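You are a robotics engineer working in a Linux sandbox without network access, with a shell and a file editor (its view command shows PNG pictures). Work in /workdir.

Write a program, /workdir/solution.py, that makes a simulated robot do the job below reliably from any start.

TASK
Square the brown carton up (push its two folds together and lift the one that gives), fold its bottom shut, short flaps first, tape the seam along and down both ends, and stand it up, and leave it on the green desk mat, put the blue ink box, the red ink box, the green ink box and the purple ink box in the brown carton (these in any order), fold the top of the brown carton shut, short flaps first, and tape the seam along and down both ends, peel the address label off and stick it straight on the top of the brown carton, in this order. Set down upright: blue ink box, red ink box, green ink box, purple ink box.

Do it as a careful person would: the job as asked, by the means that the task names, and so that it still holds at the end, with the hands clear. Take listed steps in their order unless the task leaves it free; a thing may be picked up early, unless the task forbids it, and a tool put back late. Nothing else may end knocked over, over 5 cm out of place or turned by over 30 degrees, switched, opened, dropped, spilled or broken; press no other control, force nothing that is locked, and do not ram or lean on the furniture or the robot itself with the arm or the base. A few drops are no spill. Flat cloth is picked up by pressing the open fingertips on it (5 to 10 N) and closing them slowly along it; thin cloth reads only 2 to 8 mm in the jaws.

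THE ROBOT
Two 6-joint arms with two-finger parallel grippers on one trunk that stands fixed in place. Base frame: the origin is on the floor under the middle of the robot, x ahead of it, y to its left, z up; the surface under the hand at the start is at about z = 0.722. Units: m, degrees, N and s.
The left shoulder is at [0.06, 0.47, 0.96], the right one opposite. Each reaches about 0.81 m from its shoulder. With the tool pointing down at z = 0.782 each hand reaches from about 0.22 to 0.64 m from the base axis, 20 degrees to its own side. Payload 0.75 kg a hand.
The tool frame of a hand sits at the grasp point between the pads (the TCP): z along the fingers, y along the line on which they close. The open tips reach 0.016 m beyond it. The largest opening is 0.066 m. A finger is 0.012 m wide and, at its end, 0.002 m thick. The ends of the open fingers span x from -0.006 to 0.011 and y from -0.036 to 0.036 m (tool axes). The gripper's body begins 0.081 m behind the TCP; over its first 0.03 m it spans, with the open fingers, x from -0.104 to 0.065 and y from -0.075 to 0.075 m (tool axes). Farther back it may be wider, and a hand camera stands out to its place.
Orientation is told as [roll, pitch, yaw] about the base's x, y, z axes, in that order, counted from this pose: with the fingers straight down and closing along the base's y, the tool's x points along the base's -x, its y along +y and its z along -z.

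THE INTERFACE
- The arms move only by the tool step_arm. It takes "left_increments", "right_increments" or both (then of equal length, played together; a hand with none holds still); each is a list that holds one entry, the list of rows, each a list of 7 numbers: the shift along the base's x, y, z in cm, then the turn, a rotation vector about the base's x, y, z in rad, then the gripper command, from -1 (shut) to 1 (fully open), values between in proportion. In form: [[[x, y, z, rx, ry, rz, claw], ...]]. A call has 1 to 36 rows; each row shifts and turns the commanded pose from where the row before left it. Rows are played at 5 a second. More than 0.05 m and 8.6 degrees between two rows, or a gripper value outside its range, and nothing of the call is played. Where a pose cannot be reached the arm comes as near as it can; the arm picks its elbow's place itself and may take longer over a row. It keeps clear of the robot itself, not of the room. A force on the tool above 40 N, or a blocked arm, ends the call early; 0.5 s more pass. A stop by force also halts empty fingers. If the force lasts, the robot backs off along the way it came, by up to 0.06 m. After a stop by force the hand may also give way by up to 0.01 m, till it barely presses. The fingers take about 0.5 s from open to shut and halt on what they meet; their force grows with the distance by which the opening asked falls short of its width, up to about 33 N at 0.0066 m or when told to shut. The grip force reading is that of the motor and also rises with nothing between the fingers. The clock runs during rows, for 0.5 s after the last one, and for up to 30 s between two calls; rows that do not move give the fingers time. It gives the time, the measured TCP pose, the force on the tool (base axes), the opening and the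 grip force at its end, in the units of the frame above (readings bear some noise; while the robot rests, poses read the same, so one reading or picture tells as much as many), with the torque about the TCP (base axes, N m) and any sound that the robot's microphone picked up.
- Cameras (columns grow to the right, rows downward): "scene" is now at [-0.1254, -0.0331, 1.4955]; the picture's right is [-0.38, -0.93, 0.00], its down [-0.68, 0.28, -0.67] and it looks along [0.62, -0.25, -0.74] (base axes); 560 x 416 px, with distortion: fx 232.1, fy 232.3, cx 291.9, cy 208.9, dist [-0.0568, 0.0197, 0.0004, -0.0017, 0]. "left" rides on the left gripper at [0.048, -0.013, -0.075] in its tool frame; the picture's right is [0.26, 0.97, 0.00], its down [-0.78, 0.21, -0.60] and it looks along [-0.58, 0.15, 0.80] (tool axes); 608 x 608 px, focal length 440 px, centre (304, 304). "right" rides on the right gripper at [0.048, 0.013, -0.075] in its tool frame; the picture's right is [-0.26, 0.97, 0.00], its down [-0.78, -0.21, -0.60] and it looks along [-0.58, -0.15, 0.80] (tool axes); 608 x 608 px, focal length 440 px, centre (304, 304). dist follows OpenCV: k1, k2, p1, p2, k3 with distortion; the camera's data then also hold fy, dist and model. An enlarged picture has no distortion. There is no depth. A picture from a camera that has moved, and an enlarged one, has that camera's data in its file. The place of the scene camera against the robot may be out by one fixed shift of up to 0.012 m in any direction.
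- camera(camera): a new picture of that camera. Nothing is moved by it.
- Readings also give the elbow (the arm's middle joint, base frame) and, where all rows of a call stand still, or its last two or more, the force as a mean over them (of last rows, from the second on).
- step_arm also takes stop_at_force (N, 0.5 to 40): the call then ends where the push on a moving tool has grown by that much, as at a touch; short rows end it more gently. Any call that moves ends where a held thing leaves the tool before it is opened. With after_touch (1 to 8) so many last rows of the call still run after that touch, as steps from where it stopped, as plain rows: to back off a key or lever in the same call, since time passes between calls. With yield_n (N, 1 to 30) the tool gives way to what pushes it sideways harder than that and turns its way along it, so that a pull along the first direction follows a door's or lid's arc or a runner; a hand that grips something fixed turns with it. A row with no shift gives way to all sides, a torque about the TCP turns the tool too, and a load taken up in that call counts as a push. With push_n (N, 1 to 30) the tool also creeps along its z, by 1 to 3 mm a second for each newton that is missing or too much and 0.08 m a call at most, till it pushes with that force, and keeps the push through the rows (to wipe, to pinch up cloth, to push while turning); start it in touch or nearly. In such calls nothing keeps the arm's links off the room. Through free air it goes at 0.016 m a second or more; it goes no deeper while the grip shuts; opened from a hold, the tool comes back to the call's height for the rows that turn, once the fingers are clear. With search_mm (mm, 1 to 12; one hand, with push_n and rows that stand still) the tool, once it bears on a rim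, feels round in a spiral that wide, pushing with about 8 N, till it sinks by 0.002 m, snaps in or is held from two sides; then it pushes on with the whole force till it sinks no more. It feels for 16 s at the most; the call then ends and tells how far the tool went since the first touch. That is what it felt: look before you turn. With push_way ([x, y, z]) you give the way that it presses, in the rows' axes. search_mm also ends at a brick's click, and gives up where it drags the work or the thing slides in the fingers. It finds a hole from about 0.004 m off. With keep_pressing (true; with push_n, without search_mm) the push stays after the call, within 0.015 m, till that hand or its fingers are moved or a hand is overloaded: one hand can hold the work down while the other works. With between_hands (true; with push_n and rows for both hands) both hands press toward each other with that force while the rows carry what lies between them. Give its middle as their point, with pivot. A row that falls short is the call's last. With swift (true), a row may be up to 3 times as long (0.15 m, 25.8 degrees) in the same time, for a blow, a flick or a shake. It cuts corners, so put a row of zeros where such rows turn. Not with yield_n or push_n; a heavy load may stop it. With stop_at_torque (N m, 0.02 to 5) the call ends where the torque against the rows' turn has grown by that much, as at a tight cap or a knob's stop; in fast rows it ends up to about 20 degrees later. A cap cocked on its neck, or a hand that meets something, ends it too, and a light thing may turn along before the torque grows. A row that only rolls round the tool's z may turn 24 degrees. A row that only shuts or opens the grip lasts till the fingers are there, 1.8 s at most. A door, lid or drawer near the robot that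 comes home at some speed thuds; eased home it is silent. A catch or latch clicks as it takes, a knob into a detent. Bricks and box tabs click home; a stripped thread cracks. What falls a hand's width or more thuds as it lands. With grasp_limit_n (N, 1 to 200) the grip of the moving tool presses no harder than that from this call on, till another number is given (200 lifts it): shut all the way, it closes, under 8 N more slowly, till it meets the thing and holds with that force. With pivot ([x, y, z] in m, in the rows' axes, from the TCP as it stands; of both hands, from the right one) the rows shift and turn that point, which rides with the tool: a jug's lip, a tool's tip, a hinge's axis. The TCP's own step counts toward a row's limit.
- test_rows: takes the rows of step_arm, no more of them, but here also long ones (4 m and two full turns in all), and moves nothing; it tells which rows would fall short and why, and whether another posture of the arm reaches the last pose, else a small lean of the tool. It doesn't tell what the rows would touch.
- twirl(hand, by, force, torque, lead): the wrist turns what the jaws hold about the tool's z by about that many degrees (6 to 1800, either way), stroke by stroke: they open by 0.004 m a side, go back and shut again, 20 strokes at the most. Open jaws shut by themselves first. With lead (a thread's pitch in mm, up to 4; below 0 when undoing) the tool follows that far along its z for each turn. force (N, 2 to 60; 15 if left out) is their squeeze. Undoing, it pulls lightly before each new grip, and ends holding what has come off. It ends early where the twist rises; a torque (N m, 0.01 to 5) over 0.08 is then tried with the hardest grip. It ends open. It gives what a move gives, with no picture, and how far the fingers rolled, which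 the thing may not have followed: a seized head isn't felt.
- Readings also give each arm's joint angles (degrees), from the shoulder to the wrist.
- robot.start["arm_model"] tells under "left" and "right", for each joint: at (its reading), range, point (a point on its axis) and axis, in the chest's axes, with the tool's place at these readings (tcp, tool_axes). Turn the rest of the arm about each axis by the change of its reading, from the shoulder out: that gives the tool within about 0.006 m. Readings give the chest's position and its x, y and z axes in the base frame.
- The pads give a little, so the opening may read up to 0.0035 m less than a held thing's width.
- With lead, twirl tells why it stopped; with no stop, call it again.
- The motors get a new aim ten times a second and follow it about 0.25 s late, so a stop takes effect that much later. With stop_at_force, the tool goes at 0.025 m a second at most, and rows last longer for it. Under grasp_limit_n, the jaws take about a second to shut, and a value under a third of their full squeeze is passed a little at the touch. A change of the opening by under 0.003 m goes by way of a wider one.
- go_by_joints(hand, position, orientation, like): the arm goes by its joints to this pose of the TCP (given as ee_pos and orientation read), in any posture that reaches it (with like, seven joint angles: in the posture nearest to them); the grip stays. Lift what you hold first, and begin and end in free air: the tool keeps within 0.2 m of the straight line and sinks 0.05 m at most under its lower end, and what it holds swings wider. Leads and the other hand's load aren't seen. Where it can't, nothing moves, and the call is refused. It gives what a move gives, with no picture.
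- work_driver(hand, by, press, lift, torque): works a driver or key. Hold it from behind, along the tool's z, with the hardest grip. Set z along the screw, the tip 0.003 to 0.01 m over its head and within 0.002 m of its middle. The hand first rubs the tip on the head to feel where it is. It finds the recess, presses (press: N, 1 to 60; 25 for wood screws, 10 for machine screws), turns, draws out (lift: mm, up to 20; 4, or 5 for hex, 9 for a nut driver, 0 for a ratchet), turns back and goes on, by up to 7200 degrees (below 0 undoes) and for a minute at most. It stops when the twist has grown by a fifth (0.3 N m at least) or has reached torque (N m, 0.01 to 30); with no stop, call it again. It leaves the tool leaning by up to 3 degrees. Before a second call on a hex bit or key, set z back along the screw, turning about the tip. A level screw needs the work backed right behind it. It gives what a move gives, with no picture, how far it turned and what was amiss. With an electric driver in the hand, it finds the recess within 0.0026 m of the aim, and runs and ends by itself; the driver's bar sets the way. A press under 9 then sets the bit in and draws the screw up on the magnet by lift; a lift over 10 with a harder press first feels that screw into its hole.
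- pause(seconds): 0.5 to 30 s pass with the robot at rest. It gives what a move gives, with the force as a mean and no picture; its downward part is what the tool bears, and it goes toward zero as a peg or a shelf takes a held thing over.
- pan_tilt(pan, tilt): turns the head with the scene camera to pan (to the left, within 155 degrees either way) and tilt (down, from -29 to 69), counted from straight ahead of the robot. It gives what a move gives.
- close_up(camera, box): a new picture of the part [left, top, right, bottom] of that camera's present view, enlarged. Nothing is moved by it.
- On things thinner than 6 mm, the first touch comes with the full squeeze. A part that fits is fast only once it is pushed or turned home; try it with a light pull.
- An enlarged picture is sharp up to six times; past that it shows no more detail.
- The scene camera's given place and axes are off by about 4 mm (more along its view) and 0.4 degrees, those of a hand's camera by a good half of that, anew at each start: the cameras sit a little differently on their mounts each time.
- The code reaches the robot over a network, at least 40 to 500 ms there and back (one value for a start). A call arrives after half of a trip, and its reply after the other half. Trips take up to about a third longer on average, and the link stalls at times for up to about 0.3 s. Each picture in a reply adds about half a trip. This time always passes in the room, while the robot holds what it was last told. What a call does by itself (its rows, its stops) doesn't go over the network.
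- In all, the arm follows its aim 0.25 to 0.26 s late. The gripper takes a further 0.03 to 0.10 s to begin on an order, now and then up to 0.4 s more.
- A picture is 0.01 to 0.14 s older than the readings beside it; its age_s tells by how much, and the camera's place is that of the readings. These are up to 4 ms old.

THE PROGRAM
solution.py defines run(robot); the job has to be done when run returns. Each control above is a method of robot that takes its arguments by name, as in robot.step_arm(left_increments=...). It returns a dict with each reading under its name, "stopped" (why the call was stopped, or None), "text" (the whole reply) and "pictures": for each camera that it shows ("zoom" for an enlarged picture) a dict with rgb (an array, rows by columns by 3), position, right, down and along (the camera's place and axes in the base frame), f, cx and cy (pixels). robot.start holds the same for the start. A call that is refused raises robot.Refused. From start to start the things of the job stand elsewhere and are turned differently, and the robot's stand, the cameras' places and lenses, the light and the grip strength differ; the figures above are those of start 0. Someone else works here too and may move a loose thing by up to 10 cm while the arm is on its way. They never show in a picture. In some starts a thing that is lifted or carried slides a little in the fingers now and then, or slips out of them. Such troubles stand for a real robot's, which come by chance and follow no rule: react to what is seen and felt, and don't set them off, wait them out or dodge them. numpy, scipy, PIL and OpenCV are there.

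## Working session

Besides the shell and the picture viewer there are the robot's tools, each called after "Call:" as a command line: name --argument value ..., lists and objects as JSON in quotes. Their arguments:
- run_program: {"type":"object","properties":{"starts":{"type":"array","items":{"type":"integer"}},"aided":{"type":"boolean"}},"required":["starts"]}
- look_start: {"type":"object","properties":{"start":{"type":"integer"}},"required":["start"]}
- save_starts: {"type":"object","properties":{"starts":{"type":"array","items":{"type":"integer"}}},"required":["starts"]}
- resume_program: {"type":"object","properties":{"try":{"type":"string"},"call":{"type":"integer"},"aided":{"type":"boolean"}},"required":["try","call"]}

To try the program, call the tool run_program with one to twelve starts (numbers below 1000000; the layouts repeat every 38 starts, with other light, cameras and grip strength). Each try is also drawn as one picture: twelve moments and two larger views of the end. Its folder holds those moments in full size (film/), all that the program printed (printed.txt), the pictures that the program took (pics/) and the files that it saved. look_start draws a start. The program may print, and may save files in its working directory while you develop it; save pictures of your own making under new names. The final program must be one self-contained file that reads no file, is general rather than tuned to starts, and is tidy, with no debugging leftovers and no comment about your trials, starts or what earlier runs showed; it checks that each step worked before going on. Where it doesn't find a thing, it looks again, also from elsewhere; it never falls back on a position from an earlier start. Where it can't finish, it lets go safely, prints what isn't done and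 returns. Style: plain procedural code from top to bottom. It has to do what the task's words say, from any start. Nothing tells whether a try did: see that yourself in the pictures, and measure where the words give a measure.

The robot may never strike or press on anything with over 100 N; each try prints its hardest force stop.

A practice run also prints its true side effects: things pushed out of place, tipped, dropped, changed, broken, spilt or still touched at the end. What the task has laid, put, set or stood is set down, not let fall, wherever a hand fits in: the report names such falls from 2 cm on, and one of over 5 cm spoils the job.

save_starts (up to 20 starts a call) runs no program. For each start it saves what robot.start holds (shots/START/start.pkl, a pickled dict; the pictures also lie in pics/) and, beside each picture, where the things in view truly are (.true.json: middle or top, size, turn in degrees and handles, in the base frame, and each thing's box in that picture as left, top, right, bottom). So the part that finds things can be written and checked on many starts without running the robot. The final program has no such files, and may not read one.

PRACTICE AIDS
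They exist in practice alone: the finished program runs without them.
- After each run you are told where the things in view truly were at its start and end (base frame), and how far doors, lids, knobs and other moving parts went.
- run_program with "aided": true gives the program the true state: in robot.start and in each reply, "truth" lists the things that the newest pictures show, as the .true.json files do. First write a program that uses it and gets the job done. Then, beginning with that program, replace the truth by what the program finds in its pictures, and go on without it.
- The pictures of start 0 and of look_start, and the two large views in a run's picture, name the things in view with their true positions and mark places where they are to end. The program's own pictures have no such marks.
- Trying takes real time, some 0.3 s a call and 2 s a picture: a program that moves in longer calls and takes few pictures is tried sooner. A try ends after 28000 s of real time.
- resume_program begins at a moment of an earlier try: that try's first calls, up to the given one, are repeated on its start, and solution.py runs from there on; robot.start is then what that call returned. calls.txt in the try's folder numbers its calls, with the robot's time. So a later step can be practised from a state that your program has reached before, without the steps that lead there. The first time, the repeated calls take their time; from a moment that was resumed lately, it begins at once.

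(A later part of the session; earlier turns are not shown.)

```bash
cd /workdir && cat src/25_plan.py && cat src/40_things.py
```

```text
# ---------------------------------------------------------------- choosing how to hold the hands

def is_busy(hand):
    return W.arm[hand].push.any()


def room_along(hand, steps, touching, ignore, enough):
    """The room (1 is ample, 0 is none) that the joints and the fixed things leave, and that the ink boxes leave."""
    angles = np.array([q for q, _ in steps])
    room = min(1.0, joint_room(angles) / 8, (angles[:, 2].min() - 22) / 12, (np.abs(angles[:, 4]).min() - 8) / 10)
    loose = [name for name in W.inks if name not in (*touching, *W.packed)]
    inks, ink_room = [b for name in loose for b in W.blocks[name]], 1.0
    for_body, for_fingers = obstacles(*ignore, *loose), obstacles(*ignore, *loose, *touching)
    mate = W.arm[other(hand)]
    mate_balls = arm_balls(other(hand), mate.q, mate.gap) if is_busy(other(hand)) and "arm" not in ignore else None
    for q, gap in steps[::-1]:
        if room <= enough:
            break
        whole = arm_balls(hand, q, gap)
        room = min(room, gap_to_blocks(arm_balls(hand, q, load=False), for_body) / 0.012,
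                   gap_to_blocks(whole, for_fingers) / 0.008)
        if mate_balls is not None:
            room = min(room, gap_between(whole, mate_balls) / 0.015)
        ink_room = min(ink_room, gap_to_blocks(whole, inks) / 0.01)
    return room, ink_room


def ways_for(hand, path_of, choices, touching, ignore, count, move_inks):
    """The best few of the choices (which come best liked first), each with its joint steps."""
    ways = []
    for rank, choice in enumerate(choices):
        path, dislike = path_of(hand, *choice), 0.3 * rank / len(choices)
        worst = ways[-1].score + dislike if len(ways) == count else 0.0
        if worst > 0.9:
            break
        for q in postures(hand, path[0].p, path[0].R):
            steps = straight_steps({hand: path}, 0.15, 50.0, {hand: Record(q=q, **vars(path[0]))})
            if steps:
                room, ink_room = room_along(hand, steps[hand], touching, ignore, max(worst, 0.0))
                room = min(room, max(ink_room, 0.45 * room) if move_inks else ink_room)
                if room > 0:
                    score = room - dislike - 0.0005 * np.abs(q - W.arm[hand].q)[3:].max()
                    ways.append(Record(choice=choice, steps=steps[hand], room=room, score=score))
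        ways = sorted(ways, key=lambda way: -way.score)[:count]
    return ways


def choose(path_of, choices, touching=(), ignore=(), move_inks=True):
    """For one or both hands, the choice whose path (path_of(hand, *choice)) has most room; None if none has any."""
    count = 1 if len(choices) == 1 else 6
    ways = {hand: ways_for(hand, path_of, choices[hand], touching, ignore, count, move_inks) for hand in choices}
    if not all(ways.values()):
        return None
    if len(ways) == 1:
        return {hand: ways[hand][0] for hand in ways}
    for hand in HANDS:
        for way in ways[hand]:
            way.balls = [arm_balls(hand, *way.steps[i]) for i in np.linspace(0, len(way.steps) - 1, 5).astype(int)]

    def score(pair):
        apart = min(gap_between(a, b) for a, b in zip(pair[0].balls, pair[1].balls))
        return min(pair[0].score, pair[1].score, apart / 0.025) + 0.1 * (pair[0].score + pair[1].score) * (apart > 0)

    best = max(product(ways["left"], ways["right"]), key=score)
    return dict(zip(HANDS, best)) if score(best) > 0 else None


def go_to_start(ways):
    """Take the hands to where their ways begin; an idle hand makes way."""
    for hand, way in ways.items():
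        q, gap = way.steps[0]
        mate = W.arm[other(hand)]
        in_the_way = gap_between(arm_balls(hand, q, gap), arm_balls(other(hand), mate.q, mate.gap)) < 0.04
        if not is_busy(other(hand)) and (len(ways) == 1 or hand == "left" and in_the_way):
            park(other(hand))
        travel(hand, q, None if W.arm[hand].load else gap)


def get_ready(task, path_of, choices, look_again, touching=(), ignore=(), move_inks=True):
    """Bring the hands to the start of their best paths, and give these paths as a fresh look shows them."""
    for _ in range(6):
        ways = choose(path_of, choices, touching, ignore, move_inks)
        if ways is None:
            raise Stuck("there is no room to " + task)
        swept = np.vstack([arm_balls(hand, *step) for hand, way in ways.items() for step in way.steps])
        if move_inks and make_room(swept, 0.004, touching):
            continue
        planned = {hand: path_of(hand, *way.choice)[0] for hand, way in ways.items()}
        go_to_start(ways)
        look_again()
        paths = {hand: path_of(hand, *way.choice) for hand, way in ways.items()}
        if all(dist(aim.p, paths[hand][0].p) < 0.012 and angle_between(aim.R, paths[hand][0].R) < 8
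               for hand, aim in planned.items()):
            if any(dist(aim.p, W.arm[hand].p) > 0.012 for hand, aim in planned.items()):  # They made way for the look.
                go_to_start(ways)
            return paths
    raise Stuck("things keep moving before I can " + task)
# ---------------------------------------------------------------- fitting shapes to pictures

CORNER_SIGNS = np.array([(x, y, z) for z in (1, -1) for y in (1, -1) for x in (1, -1)])


def corners_of(b):
    return b.centre + (CORNER_SIGNS * b.half) @ b.axes.T


def disc(centre, R, radius):
    return centre + radius * np.array([R @ heading(yaw) for yaw in range(0, 360, 20)])


def draw(view, faces, shape):
    """For each pixel, which face (from 1 on) is seen there. A face is flat, convex and given by its corners."""
    seen, nearness = np.zeros(shape, np.uint8), np.zeros(shape, np.float32)
    for number, corners in enumerate(faces, 1):
        pixels = project(view, corners) - 0.5
        left, top = np.maximum(pixels.min(0).astype(int), 0)
        right, bottom = np.minimum(pixels.max(0).astype(int) + 2, shape[::-1])
        if right <= left or bottom <= top:
            continue
        inside = np.zeros((bottom - top, right - left), np.uint8)
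        cv2.fillConvexPoly(inside, cv2.convexHull(np.int32(16 * (pixels - (left, top)))), 1, shift=4)
        plane = np.linalg.solve((corners[:3] - view.p) @ view.R, np.ones(3))
        near = inside * (plane[0] * (np.arange(left, right) - view.centre[0]) / view.f[0] + plane[2]
                         + plane[1] * (np.arange(top, bottom)[:, None] - view.centre[1]) / view.f[1])
        front = near > nearness[top:bottom, left:right]
        seen[top:bottom, left:right][front] = number
        nearness[top:bottom, left:right][front] = near[front]
    return seen


def descend(cost, values, spread, rounds):
    """The values, about that far from the given ones, at which the cost is least (an evolution strategy)."""
    chance, shape = np.random.default_rng(0), np.eye(len(spread))
    weights = np.log(6.5 / np.arange(1, 7))
    weights /= weights.sum()
    for _ in range(rounds):
        tries = chance.standard_normal((10, len(spread))) @ np.linalg.cholesky(shape).T
        best = np.array(sorted([*tries, *-tries], key=lambda step: cost(values + step * spread))[:6])
        values = values + weights @ best * spread
        shape = 0.7 * shape + 0.3 * (best.T * weights) @ best
    return values


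def shape_matcher(view, its, foreign, scale=0.4):
    """A function that tells how well faces cover a thing's pixels, each face evenly lit, and spare the foreign ones."""
    size = tuple(int(scale * n) for n in its.shape[::-1])
    scale = np.array(size) / its.shape[::-1]
    small = Record(p=view.p, R=view.R, f=view.f * scale, centre=view.centre * scale, dist=None)
    its, foreign, shade = (cv2.resize(image.astype(np.float32), size, interpolation=cv2.INTER_AREA).ravel()
                           for image in (its, foreign, np.log(view.light)))

    def match(faces):
        seen = draw(small, faces, size[::-1]).ravel()
        covered = np.flatnonzero(seen)
        face, hit, lit = seen[covered], its[covered], shade[covered]
        means = np.bincount(face, hit * lit, 1) / (np.bincount(face, hit, 1) + 1e-6)
        uneven = hit @ np.minimum(np.abs(lit - means[face]) / 0.25, 1)
        area, wrong = len(covered) + 1, foreign[covered].sum()
        return Record(cost=wrong - hit.sum() + 0.6 * uneven, area=area, seen=hit.sum() / area,
                      wrong=wrong / area, missed=(its.sum() - hit.sum()) / area)

    return match


def of_kind(view, *kinds):
    return np.isin(view.kind, kinds)


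def grown(mask, pixels):
    """The mask grown by so many pixels; shrunk if the number is negative."""
    size = 2 * int(abs(pixels)) + 1
    kernel = cv2.getStructuringElement(cv2.MORPH_ELLIPSE, (size, size))
    return (cv2.dilate if pixels > 0 else cv2.erode)(mask.astype(np.uint8), kernel) > 0


def solid(view, mask, near, width):
    """The mask without specks, and with gaps up to that width, such as print, filled in."""
    pixels = max(1, round(width / 2 * view.f[0] / dist(view.p, near)))
    return grown(grown(cv2.medianBlur(mask.astype(np.uint8), 3), pixels), -pixels)


def hull(mask):
    """The convex hull of the mask's largest patch."""
    patches = ndimage.label(mask)[0]
    largest = np.argwhere(patches == np.bincount(patches.ravel(), minlength=2)[1:].argmax() + 1)[:, ::-1]
    within = np.zeros(mask.shape, np.uint8)
    return (cv2.fillConvexPoly(within, cv2.convexHull(np.int32(largest)), 1) if len(largest) else within) > 0


def tinted(view, kind):
    """The pixels that have the hue of this kind, also where it is pale."""
    nearest = (view.hue @ (HUES[1:].T / np.linalg.norm(HUES[1:], axis=1))).argmax(2) + 1
    return (nearest == kind) & (np.linalg.norm(view.hue, axis=2) > 0.25) & (view.light > 0.07)


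def placed(thing, values):
    """A copy of the thing, shifted by values[:2] and turned about the vertical by values[2]."""
    return Record(**{**vars(thing), "p": thing.p + [values[0], values[1], 0], "R": turn(Z, values[2]) @ thing.R})


def ground_at(p, radius=0.0):
    """The height of what a thing of that radius stands on."""
    return MAT_Z if (np.abs((p - W.mat) @ turn(Z, W.mat_yaw))[:2] < MAT_SIZE / 2 + radius).all() else TABLE_Z


def at_height(p, z):
    return np.array([p[0], p[1], z])


# ---------------------------------------------------------------- the carton

# Its axes: x along the seam, y toward the wall that lies lowest at first, z from its bottom to its top.
# Sides are numbered from +x on round z, so the even ones bear the short flaps.
INSIDE = np.array([0.20, 0.14, 0.111])
CARD_THICKNESS, FLAP = 0.0037, 0.0695
OUTSIDE = INSIDE + 2 * CARD_THICKNESS
BOTTOM, TOP = 0, 1
SHORT, LONG = (0, 2), (1, 3)
CARTON = ["walls", SHORT, LONG]  # Its parts as obstacles.


def hinge_of(carton, end, side):
    """The middle of a flap's hinge, the way out of its wall and the way that the unbent flap points."""
    slant = 0.14 * heading(-carton.skew)
    middle = 0.07 * Y + [0.1 * X + slant / 2, 0 * X, -0.1 * X + slant / 2, slant][side]
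    out = heading(90 * side + (90 - carton.skew) * (side in SHORT))
    up = Z if end == TOP else -Z
    height = INSIDE[2] / 2 - CARD_THICKNESS * (side in SHORT)
    return carton.p + carton.R @ (middle + height * up), carton.R @ out, carton.R @ up


def panels(carton):
    """The four walls and the eight flaps, as blocks."""
    walls, flaps = [], []
    for side in range(4):
        hinge, out, up = hinge_of(carton, TOP, side)
        along, height = np.cross(up, out), (hinge - carton.p) @ up
        middle, length = hinge - height * up, INSIDE[1 - side % 2]
        walls.append(block(middle + CARD_THICKNESS / 2 * out, np.column_stack([along, up, out]),
                           [length + CARD_THICKNESS, 2 * height + CARD_THICKNESS, CARD_THICKNESS]))
        for way, angle in zip((-up, up), carton.flaps[:, side]):
            points, faces = cos(angle) * way - sin(angle) * out, cos(angle) * out + sin(angle) * way
            flaps.append(block(middle + height * way + FLAP / 2 * points + CARD_THICKNESS / 2 * faces,
                               np.column_stack([along, points, faces]), [length - 0.005, FLAP, CARD_THICKNESS]))
    return walls + flaps


def middle_of(carton):
    return (hinge_of(carton, TOP, 0)[0] + hinge_of(carton, BOTTOM, 2)[0]) / 2


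def upper_end(carton):
    return TOP if carton.R[2, 2] > 0 else BOTTOM


def is_lying(thing):
    return abs(thing.R[2, 2]) < 0.5


def resting(carton, p, R):
    """The carton with these axes, standing on the mat at p."""
    height = OUTSIDE[1] / 2 if abs(R[2, 2]) < 0.5 else OUTSIDE[2] / 2 if R[2, 2] > 0 else INSIDE[2] / 2 + FLAP + 0.0005
    return Record(p=at_height(p, MAT_Z + height), R=R, skew=carton.skew, flaps=carton.flaps.copy())


def know_carton(carton):
    W.carton, parts = carton, panels(carton)
    W.blocks.update({"walls": parts[:4], SHORT: parts[4:6] + parts[8:10], LONG: parts[6:8] + parts[10:]})


def carton_matcher(view):
    rows, columns = np.indices(view.kind.shape) + 0.5
    behind = project(W.backdrop.view, on_plane(view, np.dstack([columns, rows]), view.p + view.R[:, 2], view.R[:, 2]))
    card = grown(grown(view.kind == CARD, -1), 1) & (sample(W.backdrop.brown, behind, False) == 0)
    labelled = ndimage.binary_fill_holes(of_kind(view, CARD, TAPE)) & (W.carton.flaps.min() > 80)
    return shape_matcher(view, card, of_kind(view, WHITE, MAT) & ~labelled)


def fit_carton(match, guess, flaps=(), far=False):
    """Fit the carton's place, its skew if it lies, and the angles of these flaps of its upper end."""
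    def carton_at(values):
        carton = placed(guess, values)
        carton.skew, carton.flaps = float(np.clip(values[3], 90 - play_in_skew, 90 + play_in_skew)), guess.flaps.copy()
        carton.flaps[upper_end(guess), list(flaps)] = np.clip(values[4:], -100, farthest)
        return carton

    def quality(values):
        return match([corners_of(b) for b in panels(carton_at(values))])

    def cost(values):
        return quality(values).cost + 0.0002 * area * np.abs(values - first)[3:].sum()

    play_in_skew = 1.7 if guess.flaps[BOTTOM, 0] > 70 else 88  # Folded flaps keep the walls square.
    farthest = [100 if side in SHORT else 90 if guess.flaps[upper_end(guess), side] > 80 else 58 for side in flaps]
    values = first = np.r_[0, 0, 0, guess.skew, guess.flaps[upper_end(guess), list(flaps)]]
    area, places = quality(first).area, np.arange(len(first))
    spread = np.r_[0.008, 0.008, 3, 0 if guess.skew == 2 else 10 if is_lying(guess) else 2, [8] * len(flaps)]
    if far:
        values = descend(cost, values, spread * np.where(places < 3, 5, 1), 12)
    for place in places[4:]:
        values = min([values] + [np.where(places == place, angle, values) for angle in range(-90, 100, 15)], key=cost)
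    values = descend(cost, descend(cost, values, spread, 25), spread / 3, 20)
    return carton_at(values), quality(values)


def find_flat_carton(view):
    """Find the flat carton, and note what else is brown in the head's view."""
    kinds, places = from_above(view, view.kind, W.mat + 0.008 * Z, 0.4, 0.004)
    score = 1.0 * (kinds == CARD) - 1.0 * np.isin(kinds, (WHITE, MAT))
    centre, yaw, share = best_rectangle(score, places, (0.34, 0.25), range(-180, 0, 3))
    if share < 0.5:
        return None
    lying = turn(Z, yaw) @ turn(X, -90)
    carton = resting(Record(skew=2.0, flaps=np.zeros((2, 4))), centre - 0.07 * lying[:, 0], lying)
    covered = grown(draw(view, [corners_of(b) for b in panels(carton)], view.kind.shape), 5)
    W.backdrop = Record(view=view, brown=(grown((view.kind == CARD) & ~covered, 2) & ~covered).astype(np.uint8))
    return carton


# ---------------------------------------------------------------- the other things

INKS = {"blue": BLUE, "red": RED, "green": GREEN, "purple": PURPLE}
INK = np.array([0.042, 0.042, 0.062])
INK_CAP, INK_FOOT = 0.0185, 0.0045
TIPPED = turn(Y, 90)  # The axes of an ink box that lies on its side.
LABEL = np.array([0.085, 0.055, 0.0])
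LABEL_Z = 0.795
# The tape gun's axes: x from its handle to its roll, z along the roll's axle.
HANDLE = block([-0.088, -0.0165, 0], np.eye(3), [0.126, 0.021, 0.030])
ROLL, ROLLER = np.array([0.038, 0.01, 0]), np.array([0.139, -0.0505, 0])


def on_thing(thing, b):
    return block(thing.p + thing.R @ b.centre, thing.R @ b.axes, 2 * b.half)


def ink_faces(ink, eye, with_foot):
    """The coloured parts of an ink box that face the eye."""
    whole, faces = corners_of(block(ink.p, ink.R, INK)), []
    for way, height in ((1, INK_CAP), (-1, INK_FOOT))[:1 + with_foot]:
        part = corners_of(on_thing(ink, block(way * (INK[2] - height) / 2 * Z, np.eye(3), [*INK[:2], height])))
        for out in (way * Z, X, -X, Y, -Y):
            side = CORNER_SIGNS @ out > 0
            if ink.R @ out @ (eye - whole[side][0]) > 0.001:
                faces.append(part[side])
    return faces


def gun_faces(gun):
    """The red parts of the tape gun."""
    return [disc(gun.p + gun.R @ (ROLL + 0.026 * Z), gun.R, 0.037), corners_of(on_thing(gun, HANDLE))]


def fit_thing(match, faces_of, guesses, step):
    """The best fit on a level surface from any of these guesses, and its quality."""
    fits = [placed(guess, descend(lambda v: match(faces_of(placed(guess, v))).cost, np.zeros(3), [step, step, 10], 20))
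            for guess in guesses]
    best = min(fits, key=lambda thing: match(faces_of(thing)).cost)
    return best, match(faces_of(best))


def find_gun(view, near, radius):
    kinds, places = from_above(view, view.kind, at_height(near, TABLE_Z + 0.054), radius, 0.003)
    ring = np.hypot(*np.mgrid[-18:19, -18:19]) * 0.003
    score = sum(cv2.filter2D((kinds == kind).astype(np.float32), -1, area / area.sum())
                for kind, area in ((RED, ring < 0.036), (TAPE, (ring > 0.039) & (ring < 0.053))))
    if score.max() < 1.2:
        return None
    hub = at_height(places.reshape(-1, 3)[score.argmax()], TABLE_Z + 0.029)
    match = shape_matcher(view, view.kind == RED, ~of_kind(view, RED, DARK), 0.6)
    guesses = [Record(p=hub - turn(Z, yaw) @ ROLL, R=turn(Z, yaw)) for yaw in range(0, 360, 5)]
    gun, quality = fit_thing(match, gun_faces, [min(guesses, key=lambda g: match(gun_faces(g)).cost)], 0.006)
    return gun if quality.seen > 0.7 else None


def find_ink(view, near, radius, name, may_lie):
    """The ink box of that colour within radius of near, which is at the height of an upright box's middle."""
    def matcher(mask):
        return shape_matcher(view, mask, ~mask * np.where(view.light < 0.25, 0.3, 1), min(1.0, 1.2 / pixels))

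    def within(radius):
        return draw(view, [disc(centre, view.R, radius)], its.shape) > 0

    def fit_tipped():
        match, end = matcher(its & within(0.1)), on_plane(view, project(view, centre), near, Z) + (INK[0] - INK[2]) / 2 * Z
        guesses = [Record(p=end + by * heading(yaw), R=turn(Z, yaw) @ TIPPED) for yaw in range(0, 360, 15) for by in (-0.024, 0.03)]
        ink, quality = fit_thing(match, all_faces, sorted(guesses, key=lambda guess: match(all_faces(guess)).cost)[:8], 0.006)
        better = quality.cost + 0.1 * quality.area < match(all_faces(upright)).cost
        in_view = sample(np.ones(its.shape, np.uint8), project(view, corners_of(block(ink.p, ink.R, INK))[None]), False).all()
        debug("tipped", f"{mm(ink.p)} q {quality.seen:.2f} {quality.missed:.2f} {better} {in_view}")
        return ink if better and in_view and quality.seen > 0.75 and quality.missed < 0.45 else None

    its = ndimage.binary_fill_holes(solid(view, tinted(view, INKS[name]), near, 0.003))
    if name == "red":
        its &= ~grown(draw(view, gun_faces(W.gun), its.shape), 6)
    tops, places = from_above(view, its.astype(np.float32), near + INK[2] / 2 * Z, radius, 0.003)
    centre, _, share = best_rectangle(tops, places, INK, [0])
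    if share < 0.3:
        return None
    if dist(view.p, centre) / view.f[0] > 0.0016:  # Too coarse a picture to measure in.
        return find_ink(look(centre, 0.1), centre - INK[2] / 2 * Z, 0.05, name, may_lie)
    pixels = 0.001 * view.f[0] / dist(view.p, centre)
    cap_faces, all_faces = (partial(ink_faces, eye=view.p, with_foot=with_foot) for with_foot in (False, True))
    guesses = [Record(p=centre - INK[2] / 2 * Z, R=turn(Z, yaw)) for yaw in (0, 30, 60)]
    upright, quality = fit_thing(matcher(hull(grown(grown(its, -pixels), pixels) & within(0.045))), cap_faces, guesses, 0.004)
    stands = quality.seen > 0.7 and quality.wrong < 0.15 and quality.missed < 0.25
    return may_lie and fit_tipped() or (upright if stands else None)


def find_label(view, near, radius):
    """The label on its feeder; its x axis points into the feeder."""
    paper = solid(view, (view.kind == WHITE) & (view.light > 0.7), near, 0.016)
    papers, places = from_above(view, paper.astype(np.float32), at_height(near, LABEL_Z), radius, 0.003)
    darks = from_above(view, (view.kind == DARK).astype(np.float32), at_height(near, LABEL_Z), radius, 0.003)[0]
    beside = np.minimum(*(np.roll(cv2.blur(darks, (7, 17)), way, axis=1) for way in (-14, 14)))
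    score = cv2.blur(papers, (15, 25)) * beside
    if score.max() < 0.4:
        return None
    guess = Record(p=places.reshape(-1, 3)[score.argmax()], R=np.eye(3))
    body = draw(view, [corners_of(block(guess.p + [0.04, 0, -0.04], np.eye(3), [0.15, 0.15, 0.08]))], paper.shape)
    within = hull((body > 0) & (view.kind == DARK) & (view.light < 0.42))
    label, quality = fit_thing(shape_matcher(view, paper & within, ~paper, 1.0), label_faces, [guess], 0.006)
    return label if quality.seen > 0.8 else None


def label_faces(label):
    return [label.p + rectangle(LABEL) @ label.R.T]


def know_gun(gun):
    parts = [HANDLE, block(ROLL, np.eye(3), [0.1, 0.1, 0.058]), block([0.115, -0.03, 0], np.eye(3), [0.08, 0.07, 0.058])]
    W.gun, W.blocks["gun"] = gun, [on_thing(gun, part) for part in parts]


def know_ink(name, ink):
    W.inks[name], W.blocks[name] = ink, [block(ink.p, ink.R, INK)]


def know_label(label):
    parts = [block([0.04, 0, -0.0375], np.eye(3), [0.118, 0.12, 0.075]), block(np.zeros(3), np.eye(3), LABEL)]
    W.label, W.blocks["feeder"], W.blocks["label"] = label, *([on_thing(label, part)] for part in parts)


def find_desk_edges(view):
    """How far the desk is seen to go toward the robot (x) and to the left (y)."""
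    light, places = from_above(view, np.minimum(view.light, 0.95), at_height(W.mat, TABLE_Z), 0.55, 0.004, True)
    xs, ys = places[:, 0, 0], places[0, :, 1]
    across = np.percentile(light[(xs > W.mat[0] - 0.12) & (xs < W.mat[0] + 0.35)], 93, axis=0)
    along = np.percentile(light[:, abs(ys - W.mat[1]) < 0.4], 85, axis=1)
    drop, rise = np.roll(across, 2) - np.roll(across, -2), np.roll(along, -2) - np.roll(along, 2)
    return (xs[(rise * (abs(xs - W.mat[0] + 0.2) < 0.1)).argmax()],
            ys[(drop * (abs(ys - W.mat[1] - 0.35) < 0.15)).argmax()])
```

```bash
cd /workdir && cat src/45_find.py src/50_inks.py src/90_run.py; ls runs | tail -5; tail -12 runs/073*/log.txt | cut -c1-400
```

```text
# ---------------------------------------------------------------- looking for things

DESK_RADIUS = 0.55
ROLLING_YAW, TAPING_YAW = -76, -34  # How the seam has to run for the hands to roll the carton over, and to tape it.


def views_of(near, radius, hand):
    """Pictures of a place, first from a hand that is over it; then, with the arms aside, of the whole desk."""
    if hand:
        yield hand_look(hand), radius / 2
    yield look(near, radius), radius
    free = [hand for hand in HANDS if not W.arm[hand].load and not W.arm[hand].push.any()]
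    park(*free, *(hand for hand, arm in W.arm.items() if arm.load and arm.load.name == "label"))
    yield look(near, radius + 0.1), radius + 0.1
    yield look(W.mat, DESK_RADIUS), DESK_RADIUS + dist(near[:2], W.mat[:2])
    for hand in free:
        for q in viewing_postures(hand, near, 2):
            travel(hand, q, OPEN)
            wait(0.5)
            yield hand_look(hand), radius + 0.15
        park(hand)


def search(what, find, near, radius, hand=None):
    for view, reach in views_of(near, radius, hand):
        found = find(view, near, reach)
        if found:
            return found
    raise Stuck("%s is not to be found" % what)


def see_gun(near, radius=0.18, hand=None):
    know_gun(search("the tape gun", find_gun, near, radius, hand))


def see_label(near, radius=0.15):
    know_label(search("the address label", find_label, near, radius))


def in_carton(p):
    return not is_lying(W.carton) and (np.abs((p - W.carton.p) @ W.carton.R)[:2] < INSIDE[:2] / 2).all()


def floor_at(p):
    return MAT_Z + 1.5 * CARD_THICKNESS if in_carton(p) else ground_at(p)


def see_ink(name, near, radius=0.1, hand=None):
    """Find an ink box; one that stood is taken to have fallen over only if no picture shows it upright."""
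    def seek(may_lie):
        return search("the %s ink box" % name, partial(find_ink, name=name, may_lie=may_lie), near, radius, hand)

    near, stood = at_height(near, floor_at(near) + INK[2] / 2), name in W.inks and not is_lying(W.inks[name])
    try:
        ink = seek(may_lie=is_lying(W.inks[name]) if name in W.inks else name in W.lost)
    except Stuck:
        ink = seek(may_lie=True)
    ink.p[2] += floor_at(ink.p) - floor_at(near)
    if stood and not is_lying(ink):
        known = yaw_of(W.inks[name].R[:, 0])
        ink.R = turn(Z, known + wrap(yaw_of(ink.R[:, 0]) - known, 90))
    know_ink(name, ink)
    if stood and is_lying(ink):
        raise Stuck("the %s ink box has fallen over" % name)


def see_carton(flaps=(), others=()):
    """Find the carton anew, with the angles of these flaps; it may also be like one of the others."""
    def find(view, near, radius):
        match = carton_matcher(view)
        for far, seen, slack in ((False, 0.3, 0.035), (True, 0.55, 0.05 if radius < 0.3 else 0.075)):
            fits = [(*fit_carton(match, guess, flaps, far or dist(guess.p, W.carton.p) > 0.02), guess)
                    for guess in (W.carton, *others)]
            carton, quality, _ = min(fits, key=lambda fit: fit[1].cost + 0.2 * fit[1].area * dist(fit[0].p, fit[2].p))
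            if quality.seen > seen and quality.wrong < slack and quality.missed < slack:
                return carton
        return None

    middle = np.mean([b.centre for carton in (W.carton, *others) for b in panels(carton)], 0)
    know_carton(search("the carton", find, middle, 0.23))


def overhang(p, yaw):
    """How far the carton would jut out over the mat's edge at that place, with its seam along yaw."""
    reach = np.abs((p - W.mat) @ turn(Z, W.mat_yaw)) + np.abs(turn(Z, yaw - W.mat_yaw)) @ OUTSIDE / 2
    return (reach[:2] - MAT_SIZE / 2).max()


def work_spot():
    """A place that both arms reach well: on the mat or, failing that, a short push along the seam from there."""
    on_mat = [p for p in W.mat + np.array(grid(np.arange(-0.03, 0.03, 0.002), np.arange(-0.1, 0.1, 0.004), (0,), 0))[:, :3]
              if overhang(p, TAPING_YAW) < -0.009]
    spots = [(p - push * heading(TAPING_YAW), push) for p in on_mat for push in np.arange(0, 0.12, 0.005)]

    def unhandy(p, push):
        beyond = max(dist(p[:2], SHOULDER["left"][:2]) - 0.722, dist(p[:2], SHOULDER["right"][:2]) - 0.531, 0)
        return 100 * beyond + 5 * push + dist(p[:2], (0.41, -0.12))

    return min(spots, key=lambda spot: unhandy(*spot))[0]


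def fallen(carton):
    """The ways in which the carton may have fallen over, with its loose flaps bent or still straight."""
    straight, ways = carton.flaps * (carton.flaps.min(1, keepdims=True) > 80), []
    for roll, flaps in product((-90, 90), [carton.flaps] + [straight] * int(np.abs(carton.flaps - straight).max() > 20)):
        toward = np.sign(roll) * np.cross(carton.R[:, 0], Z)
        place = carton.p + (0.15 if toward[0] > 0 else 0.04) * toward
        ways.append(resting(Record(skew=carton.skew, flaps=flaps), place, carton.R @ turn(X, roll)))
    return ways


def look_round():
    """See where the things of the job are now; an ink box that the carton hides is looked for when it is needed."""
    flaps = range(4) if not is_lying(W.carton) and abs(wrap(yaw_of(W.carton.R[:, 0]) - TAPING_YAW, 180)) < 25 else ()
    try:
        see_carton(flaps)
    except Stuck:
        see_carton(range(4), fallen(W.carton))
    see_gun(W.gun.p)
    for name in INKS:
        if name not in W.inks:
            see_ink(name, *((W.lost[name], 0.15) if name in W.lost else (W.mat, DESK_RADIUS)))
        elif name not in W.packed:
            with suppress(Stuck):
                see_ink(name, W.inks[name].p)


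def survey():
    """Find all the things of the job, and choose where to work."""
    W.inks, W.lost, W.packed = {}, {}, []
    know_carton(search("the flat carton", lambda view, *_: find_flat_carton(view), W.mat, DESK_RADIUS))
    W.desk_front, W.desk_left = find_desk_edges(W.backdrop.view)
    see_gun(W.mat, DESK_RADIUS)
    look_round()
    see_label(W.mat, DESK_RADIUS)
    del W.blocks["unknown"]
    W.gun_home = W.gun_left = W.gun
    W.spot = work_spot()
# ---------------------------------------------------------------- the ink boxes

INK_GRIP = INK[2] / 2 - 0.0155  # The fingertips hold a box this far above its middle.
INK_LEANS = (0, 15, -15, 30, -30, 42)


def ink_grips(hand, name, leans):
    """Ways to hold an ink box: the quarter turns from its x axis, the lean and the opening."""
    turns = (0, 2) if is_lying(W.inks[name]) else range(4)
    return {hand: [(quarters, lean, gap) for gap in (OPEN, 0.055) for lean in leans for quarters in turns]}


def path_to_ink(name):
    def path_of(hand, quarters, lean, gap):
        ink = W.inks[name]
        if is_lying(ink):
            R, p = leaning(yaw_of(-ink.R[:, 2]), lean, 90 * quarters), ink.p + 0.003 * (Z + ink.R[:, 2])
        else:
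            R, p = leaning(yaw_of(ink.R[:, 0]) + 90 * quarters, lean), ink.p + INK_GRIP * Z
        return [pose(p + (0.17 if in_carton(p) else 0.07) * Z, R, gap), pose(p + 0.03 * Z, R), pose(p)]

    return path_of


def can_take_ink(hand, name, leans=INK_LEANS, later=()):
    """The room that the hand has to take the ink box, also when some blocks come later."""
    W.blocks["later"] = list(later)
    ways = choose(path_to_ink(name), ink_grips(hand, name, leans), [name], move_inks=False)
    del W.blocks["later"]
    return ways[hand].room if ways else 0.0


def could_take_ink(hand, name, leans, later, place, yaw):
    """The room that the hand would have to take the ink box if it stood there."""
    load, W.arm[hand].load = W.arm[hand].load, None
    know_ink(name, Record(p=place, R=turn(Z, yaw)))
    room = can_take_ink(hand, name, leans, later)
    W.arm[hand].load = load
    del W.inks[name], W.blocks[name]
    return room


def holds_ink(hand):
    return 0.036 < jaw_gap(hand) < 0.05


def note_ink_held(hand, name):
    """A lying box that is held from steeply above cannot be stood up in that grip; it is to be laid down again."""
    arm, ink, (p, R) = W.arm[hand], W.inks.pop(name), where(hand)
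    axes = ink.R if is_lying(ink) else turn(Z, yaw_of(arm.R[:, 1]) - 90)
    centre = (ink.p - p) @ R * [1, 0, 1]
    balls = np.column_stack([centre + 0.0125 * CORNER_SIGNS @ ink.R.T @ R, np.full(8, 0.011)])
    arm.load = Record(name=name, mass=0.08, centre=centre, balls=balls, contact=centre, held=axes.T @ arm.R,
                      attitude=np.eye(3) if axes[:, 2] @ arm.R[:, 2] < -0.55 else TIPPED)
    del W.blocks[name]


def take_ink(hand, name, leans=INK_LEANS):
    for _ in range(3):
        above, near, down = get_ready("take the %s ink box" % name, path_to_ink(name), ink_grips(hand, name, leans),
                                      lambda: see_ink(name, W.inks[name].p, hand=hand), [name], move_inks=False)[hand]
        move(hand, near)
        settle(hand)
        if move(hand, down, speed=0.05):
            set_jaws(hand, 0.0, grasp_limit_n=20)
            if holds_ink(hand):
                note_ink_held(hand, name)
                return shift(hand, above.p - down.p)
            set_jaws(hand, above.gap)
        move(hand, above)
    raise Stuck("the %s ink box cannot be gripped" % name)


def set_ink_down(hand, places):
    """Set the held ink box down at one of these places: its middle if upright, its yaw and the height to come down from."""
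    def path_of(hand, place, yaw, height):
        R = turn(Z, yaw) @ load.attitude @ load.held
        p = place - lower - R @ load.centre
        return [pose(p + height * Z, R, INK[0]), pose(p + 0.02 * Z), pose(p, gap=0.049)]

    arm, load = W.arm[hand], W.arm[hand].load
    name, lower = load.name, (INK[2] - np.abs(load.attitude[2]) @ INK) / 2 * Z
    ways = None
    for first in range(0, len(places), 24):
        more = choose(path_of, {hand: places[first:first + 24]}, W.packed, move_inks=False)
        if more and (ways is None or more[hand].room > ways[hand].room):
            ways = more
        if ways and ways[hand].room > 0.6:
            break
    if ways is None:
        raise Stuck("there is no room to set the %s ink box down" % name)
    place, yaw, _ = ways[hand].choice
    above, near, down = path_of(hand, *ways[hand].choice)
    go_to_start(ways)
    if not holds_ink(hand):
        raise Stuck("the %s ink box is not carried over" % name)
    settle(hand)
    if move(hand, near, speed=0.06):
        settle(hand)
        move(hand, pose(down.p - 0.001 * Z), speed=0.02, rest=1)
    arm.load = None
    know_ink(name, Record(p=place - lower, R=turn(Z, yaw) @ load.attitude))
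    set_jaws(hand, down.gap, grasp_limit_n=200)
    move(hand, pose(at_height(arm.p, max(arm.p[2], above.p[2]))), speed=0.06)


def free_places(room):
    """Places on the desk for the middle of an ink box, with that much room round it."""
    places = [np.array([x, y, 0]) for x in np.arange(max(W.desk_front + 0.035, 0.26), W.mat[0] + 0.12, 0.011)
              for y in np.arange(W.desk_left - 0.035, W.mat[1] - 0.2, -0.015)]
    places = [at_height(p, ground_at(p) + INK[2] / 2) for p in places]
    return [p for p in places if gap_to_blocks(np.array([[*p, 0], [*(p + 0.04 * Z), 0]]), obstacles("desk")) > room]


def stand_ink(name):
    """Stand a fallen ink box up: take it aslant from its top end, or else first lay it where that can be done."""
    def unhandy(p):
        room = gap_to_blocks(np.array([[*p, 0], [*(p + 0.08 * Z), 0]]), obstacles("desk"))
        return 0.3 * abs(dist(p[:2], SHOULDER[hand][:2]) - 0.5) - min(room, 0.1) - min(p[0] - W.desk_front, W.desk_left - p[1], 0.06)

    options = [(leans, hand) for leans in ((45, 38, 51), (0, 15, -15, 30, -30, -42)) for hand in HANDS]
    for _ in range(4):
        if not is_lying(W.inks[name]):
            return
        leans, hand = max(options, key=lambda option: min(can_take_ink(option[1], name, option[0]), 0.5))
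        take_ink(hand, name, leans)
        yaws = (180, 135, 225) if W.arm[hand].load.attitude is TIPPED else (0, 180, 45, 225, 135, 315)
        places = sorted(free_places(0.04), key=unhandy)[:60:3]
        set_ink_down(hand, [(p, yaw_of(p - SHOULDER[hand]) + yaw, 0.085) for p in places for yaw in yaws])
        see_ink(name, W.inks[name].p, hand=hand)
    raise Stuck("the %s ink box does not stand" % name)


def bring_ink(name, taker, leans=INK_LEANS, later=()):
    """Move an ink box, with either hand, until the taker can take it with one of these leans."""
    def unhandy(p):
        beyond = {hand: max(dist(p[:2], SHOULDER[hand][:2]) - 0.54, 0) for hand in HANDS}
        room = gap_to_blocks(np.array([[*p, 0], [*(p + 0.11 * Z), 0.02]]), obstacles("desk") + list(later) * (giver == taker))
        return 2 * beyond[taker] + 0.3 * beyond[giver] + 5 * max(beyond[giver] - far, 0) - min(room, 0.1)

    for _ in range(4):
        if can_take_ink(taker, name, leans, later) > 0.3:
            return
        giver = taker if can_take_ink(taker, name) > 0.3 else other(taker)
        take_ink(giver, name, (30, -30, 15, -15, 42, 0))
        far = 0.03 + 0.2 * np.linalg.norm(W.arm[giver].R[:2, 2])
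        spots = [(p, yaw) for p in sorted(free_places(0.04), key=unhandy)[:60:2] for yaw in (0, 30, 60)]
        for wanted in ((leans, later), (INK_LEANS, ())):
            good = list(islice((spot for spot in spots if could_take_ink(taker, name, *wanted, *spot) > 0.7), 12))
            if good:
                break
        set_ink_down(giver, [(p, yaw + 90 * i, 0.085) for p, yaw in good + spots for i in range(4)])
        see_ink(name, W.inks[name].p, hand=giver)


def put_aside(name, keep_clear):
    """Move an ink box away from these balls, after those that hem it in; False if there is no better place."""
    def room_at(p):
        return gap_between(np.array([[*p, 0.03]]), keep_clear)

    def better_places():
        places = sorted(free_places(0.03), key=lambda p: 0.05 * p[0] - p[1] - 3 * min(room_at(p), 0.01))
        return [p for p in places[:20] if room_at(p) > room + 0.012], places

    room = room_at(W.inks[name].p)
    if not better_places()[0]:
        return False
    apart = {n: dist(W.inks[n].p, W.inks[name].p) for n in W.inks if n not in W.packed}
    near = [n for n in sorted(apart, key=apart.get) if apart[n] < 0.13]
    while name in near:
        first = next((n for hand in HANDS for n in near if can_take_ink(hand, n) > 0.3), name)
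        near.remove(first)
        bring_ink(first, "left")
        take_ink("left", first)
        set_ink_down("left", [(p, yaw, 0.085) for p in sum(better_places(), []) for yaw in (0, 180, -20, 160, -45, 135, -90, 90)])
        see_ink(first, W.inks[first].p, hand="left")
    return room_at(W.inks[name].p) > room + 0.008


def make_room(balls, margin, except_for=()):
    """Put aside the ink boxes that are within margin of these balls; tells whether any was moved."""
    loose, balls = [name for name in INKS if name in W.inks and name not in (*W.packed, *except_for)], balls + [0, 0, 0, margin]
    return any([gap_to_blocks(balls, W.blocks[name]) < 0 and put_aside(name, balls) for name in loose])


def footprint(*cartons):
    """Points, at the height of the ink boxes, that lie under these cartons."""
    shares = np.array(grid(np.linspace(-1, 1, 7), np.linspace(-1, 1, 3), (0,), 0))[:, :3]
    points = np.vstack([b.centre + (shares * b.half) @ b.axes.T for carton in cartons for b in panels(carton)])
    return np.column_stack([points[:, :2], np.full(len(points), MAT_Z + 0.03), np.zeros(len(points))])
# ---------------------------------------------------------------- the job

def shut_bottom():
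    place = np.array([min(W.spot[0], 0.44), max(W.spot[1], -0.12), MAT_Z])
    stand_carton(BOTTOM, place)
    debug("mark", "up")
    if flap_angles(LONG).max() < 25:
        fold_flaps(SHORT, (160, 160), (75, 75))
    debug("mark", "short")
    if abs(yaw_of(seam_of(W.carton)) - TAPING_YAW) > 9 or dist(W.carton.p[:2], place[:2]) > 0.04:
        carry(place, TAPING_YAW)
    debug("mark", "yaw")
    fold_long_flaps(37)


def tape_bottom():
    shut_bottom()
    tape_seam()


def stand_up():
    stand_carton(TOP, np.array([np.clip(W.spot[0], W.mat[0] - 0.04, W.mat[0] + 0.04), *W.mat[1:]]))
    drag_carton(W.spot, TAPING_YAW)


def shut_top():
    """The ink boxes keep the left short flap from being bent until it stays, so the left hand holds it down."""
    keep_at_spot()
    if flap_angles(LONG).max() < 25:
        fold_flaps(LONG, (-105, -105), (-49, -49))
        fold_flaps(SHORT, (125, BRACING), (30, -90))
        debug("mark", "short2")
        pin_short_flap()
        if flap_angle("right", SHORT) < 75:
            release_flaps(SHORT, bend_flaps(SHORT, {"right": 160}))
        fold_in_turn("right", bend_flaps(LONG, {"right": 90}))
    fold_long_flaps(32)


def tape_top():
    shut_top()
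    tape_seam()


def let_go():
    """Take the hands off the work, put down the gun or the ink box that they hold, and park them."""
    for hand in ("right", "left"):
        arm = W.arm[hand]
        if arm.load and arm.load.name != "label" and jaw_gap(hand) < 0.01:
            W.lost[arm.load.name], arm.load = arm.p, None
        if not arm.load and jaw_gap(hand) > arm.gap + 0.001:
            set_jaws(hand, min(jaw_gap(hand) + 0.012, OPEN), grasp_limit_n=200)
        if np.abs(arm.q - PARKED[hand]).max() > 1:
            ease_off(hand)
    park(*(hand for hand in HANDS if not W.arm[hand].load))
    for hand, arm in W.arm.items():
        if arm.load and arm.load.name == "gun":
            put_gun_back()
        elif arm.load and arm.load.name in INKS:
            set_ink_down(hand, [(p, yaw, 0.085) for p in free_places(0.04) for yaw in range(0, 360, 90)])
        park(hand)


def persist(step, tries=5):
    """Do a step of the job, from a fresh look at the desk; after a mishap, let go and begin it again."""
    for attempt in range(tries):
        try:
            if attempt:
                let_go()
            park(*HANDS)
            look_round()
            for name in INKS:
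                stand_ink(name)
            return step()
        except (Stuck, W.robot.Refused) as trouble:
            debug("trouble", trouble)
            if attempt == tries - 1:
                raise
            print("Beginning the step again:", trouble)


STEPS = [("square the carton up", square_up), ("fold its bottom shut", shut_bottom), ("tape its bottom", tape_bottom),
         ("stand it up", stand_up), ("open its top", spread_flaps), ("put the ink boxes in", pack_inks),
         ("fold its top shut", shut_top), ("tape its top", tape_top), ("stick the label on", stick_label),
         ("leave it on the mat", slide_onto_mat)]


def run(robot):
    to_do = list(STEPS)
    try:
        wake_up(robot)
        survey()
        while to_do:
            persist(to_do[0][1])
            del to_do[0]
        park(*HANDS)
        print("The job is done.")
    except (Stuck, robot.Refused) as trouble:
        print("Stopped: %s. Not done: %s." % (trouble, "; ".join(name for name, _ in to_do) or "park the hands"))
        with suppress(Stuck, robot.Refused):
            let_go()
072_start131
073_start139
073_start140
073_start141
073_start142tail: option used in invalid context -- 1
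```

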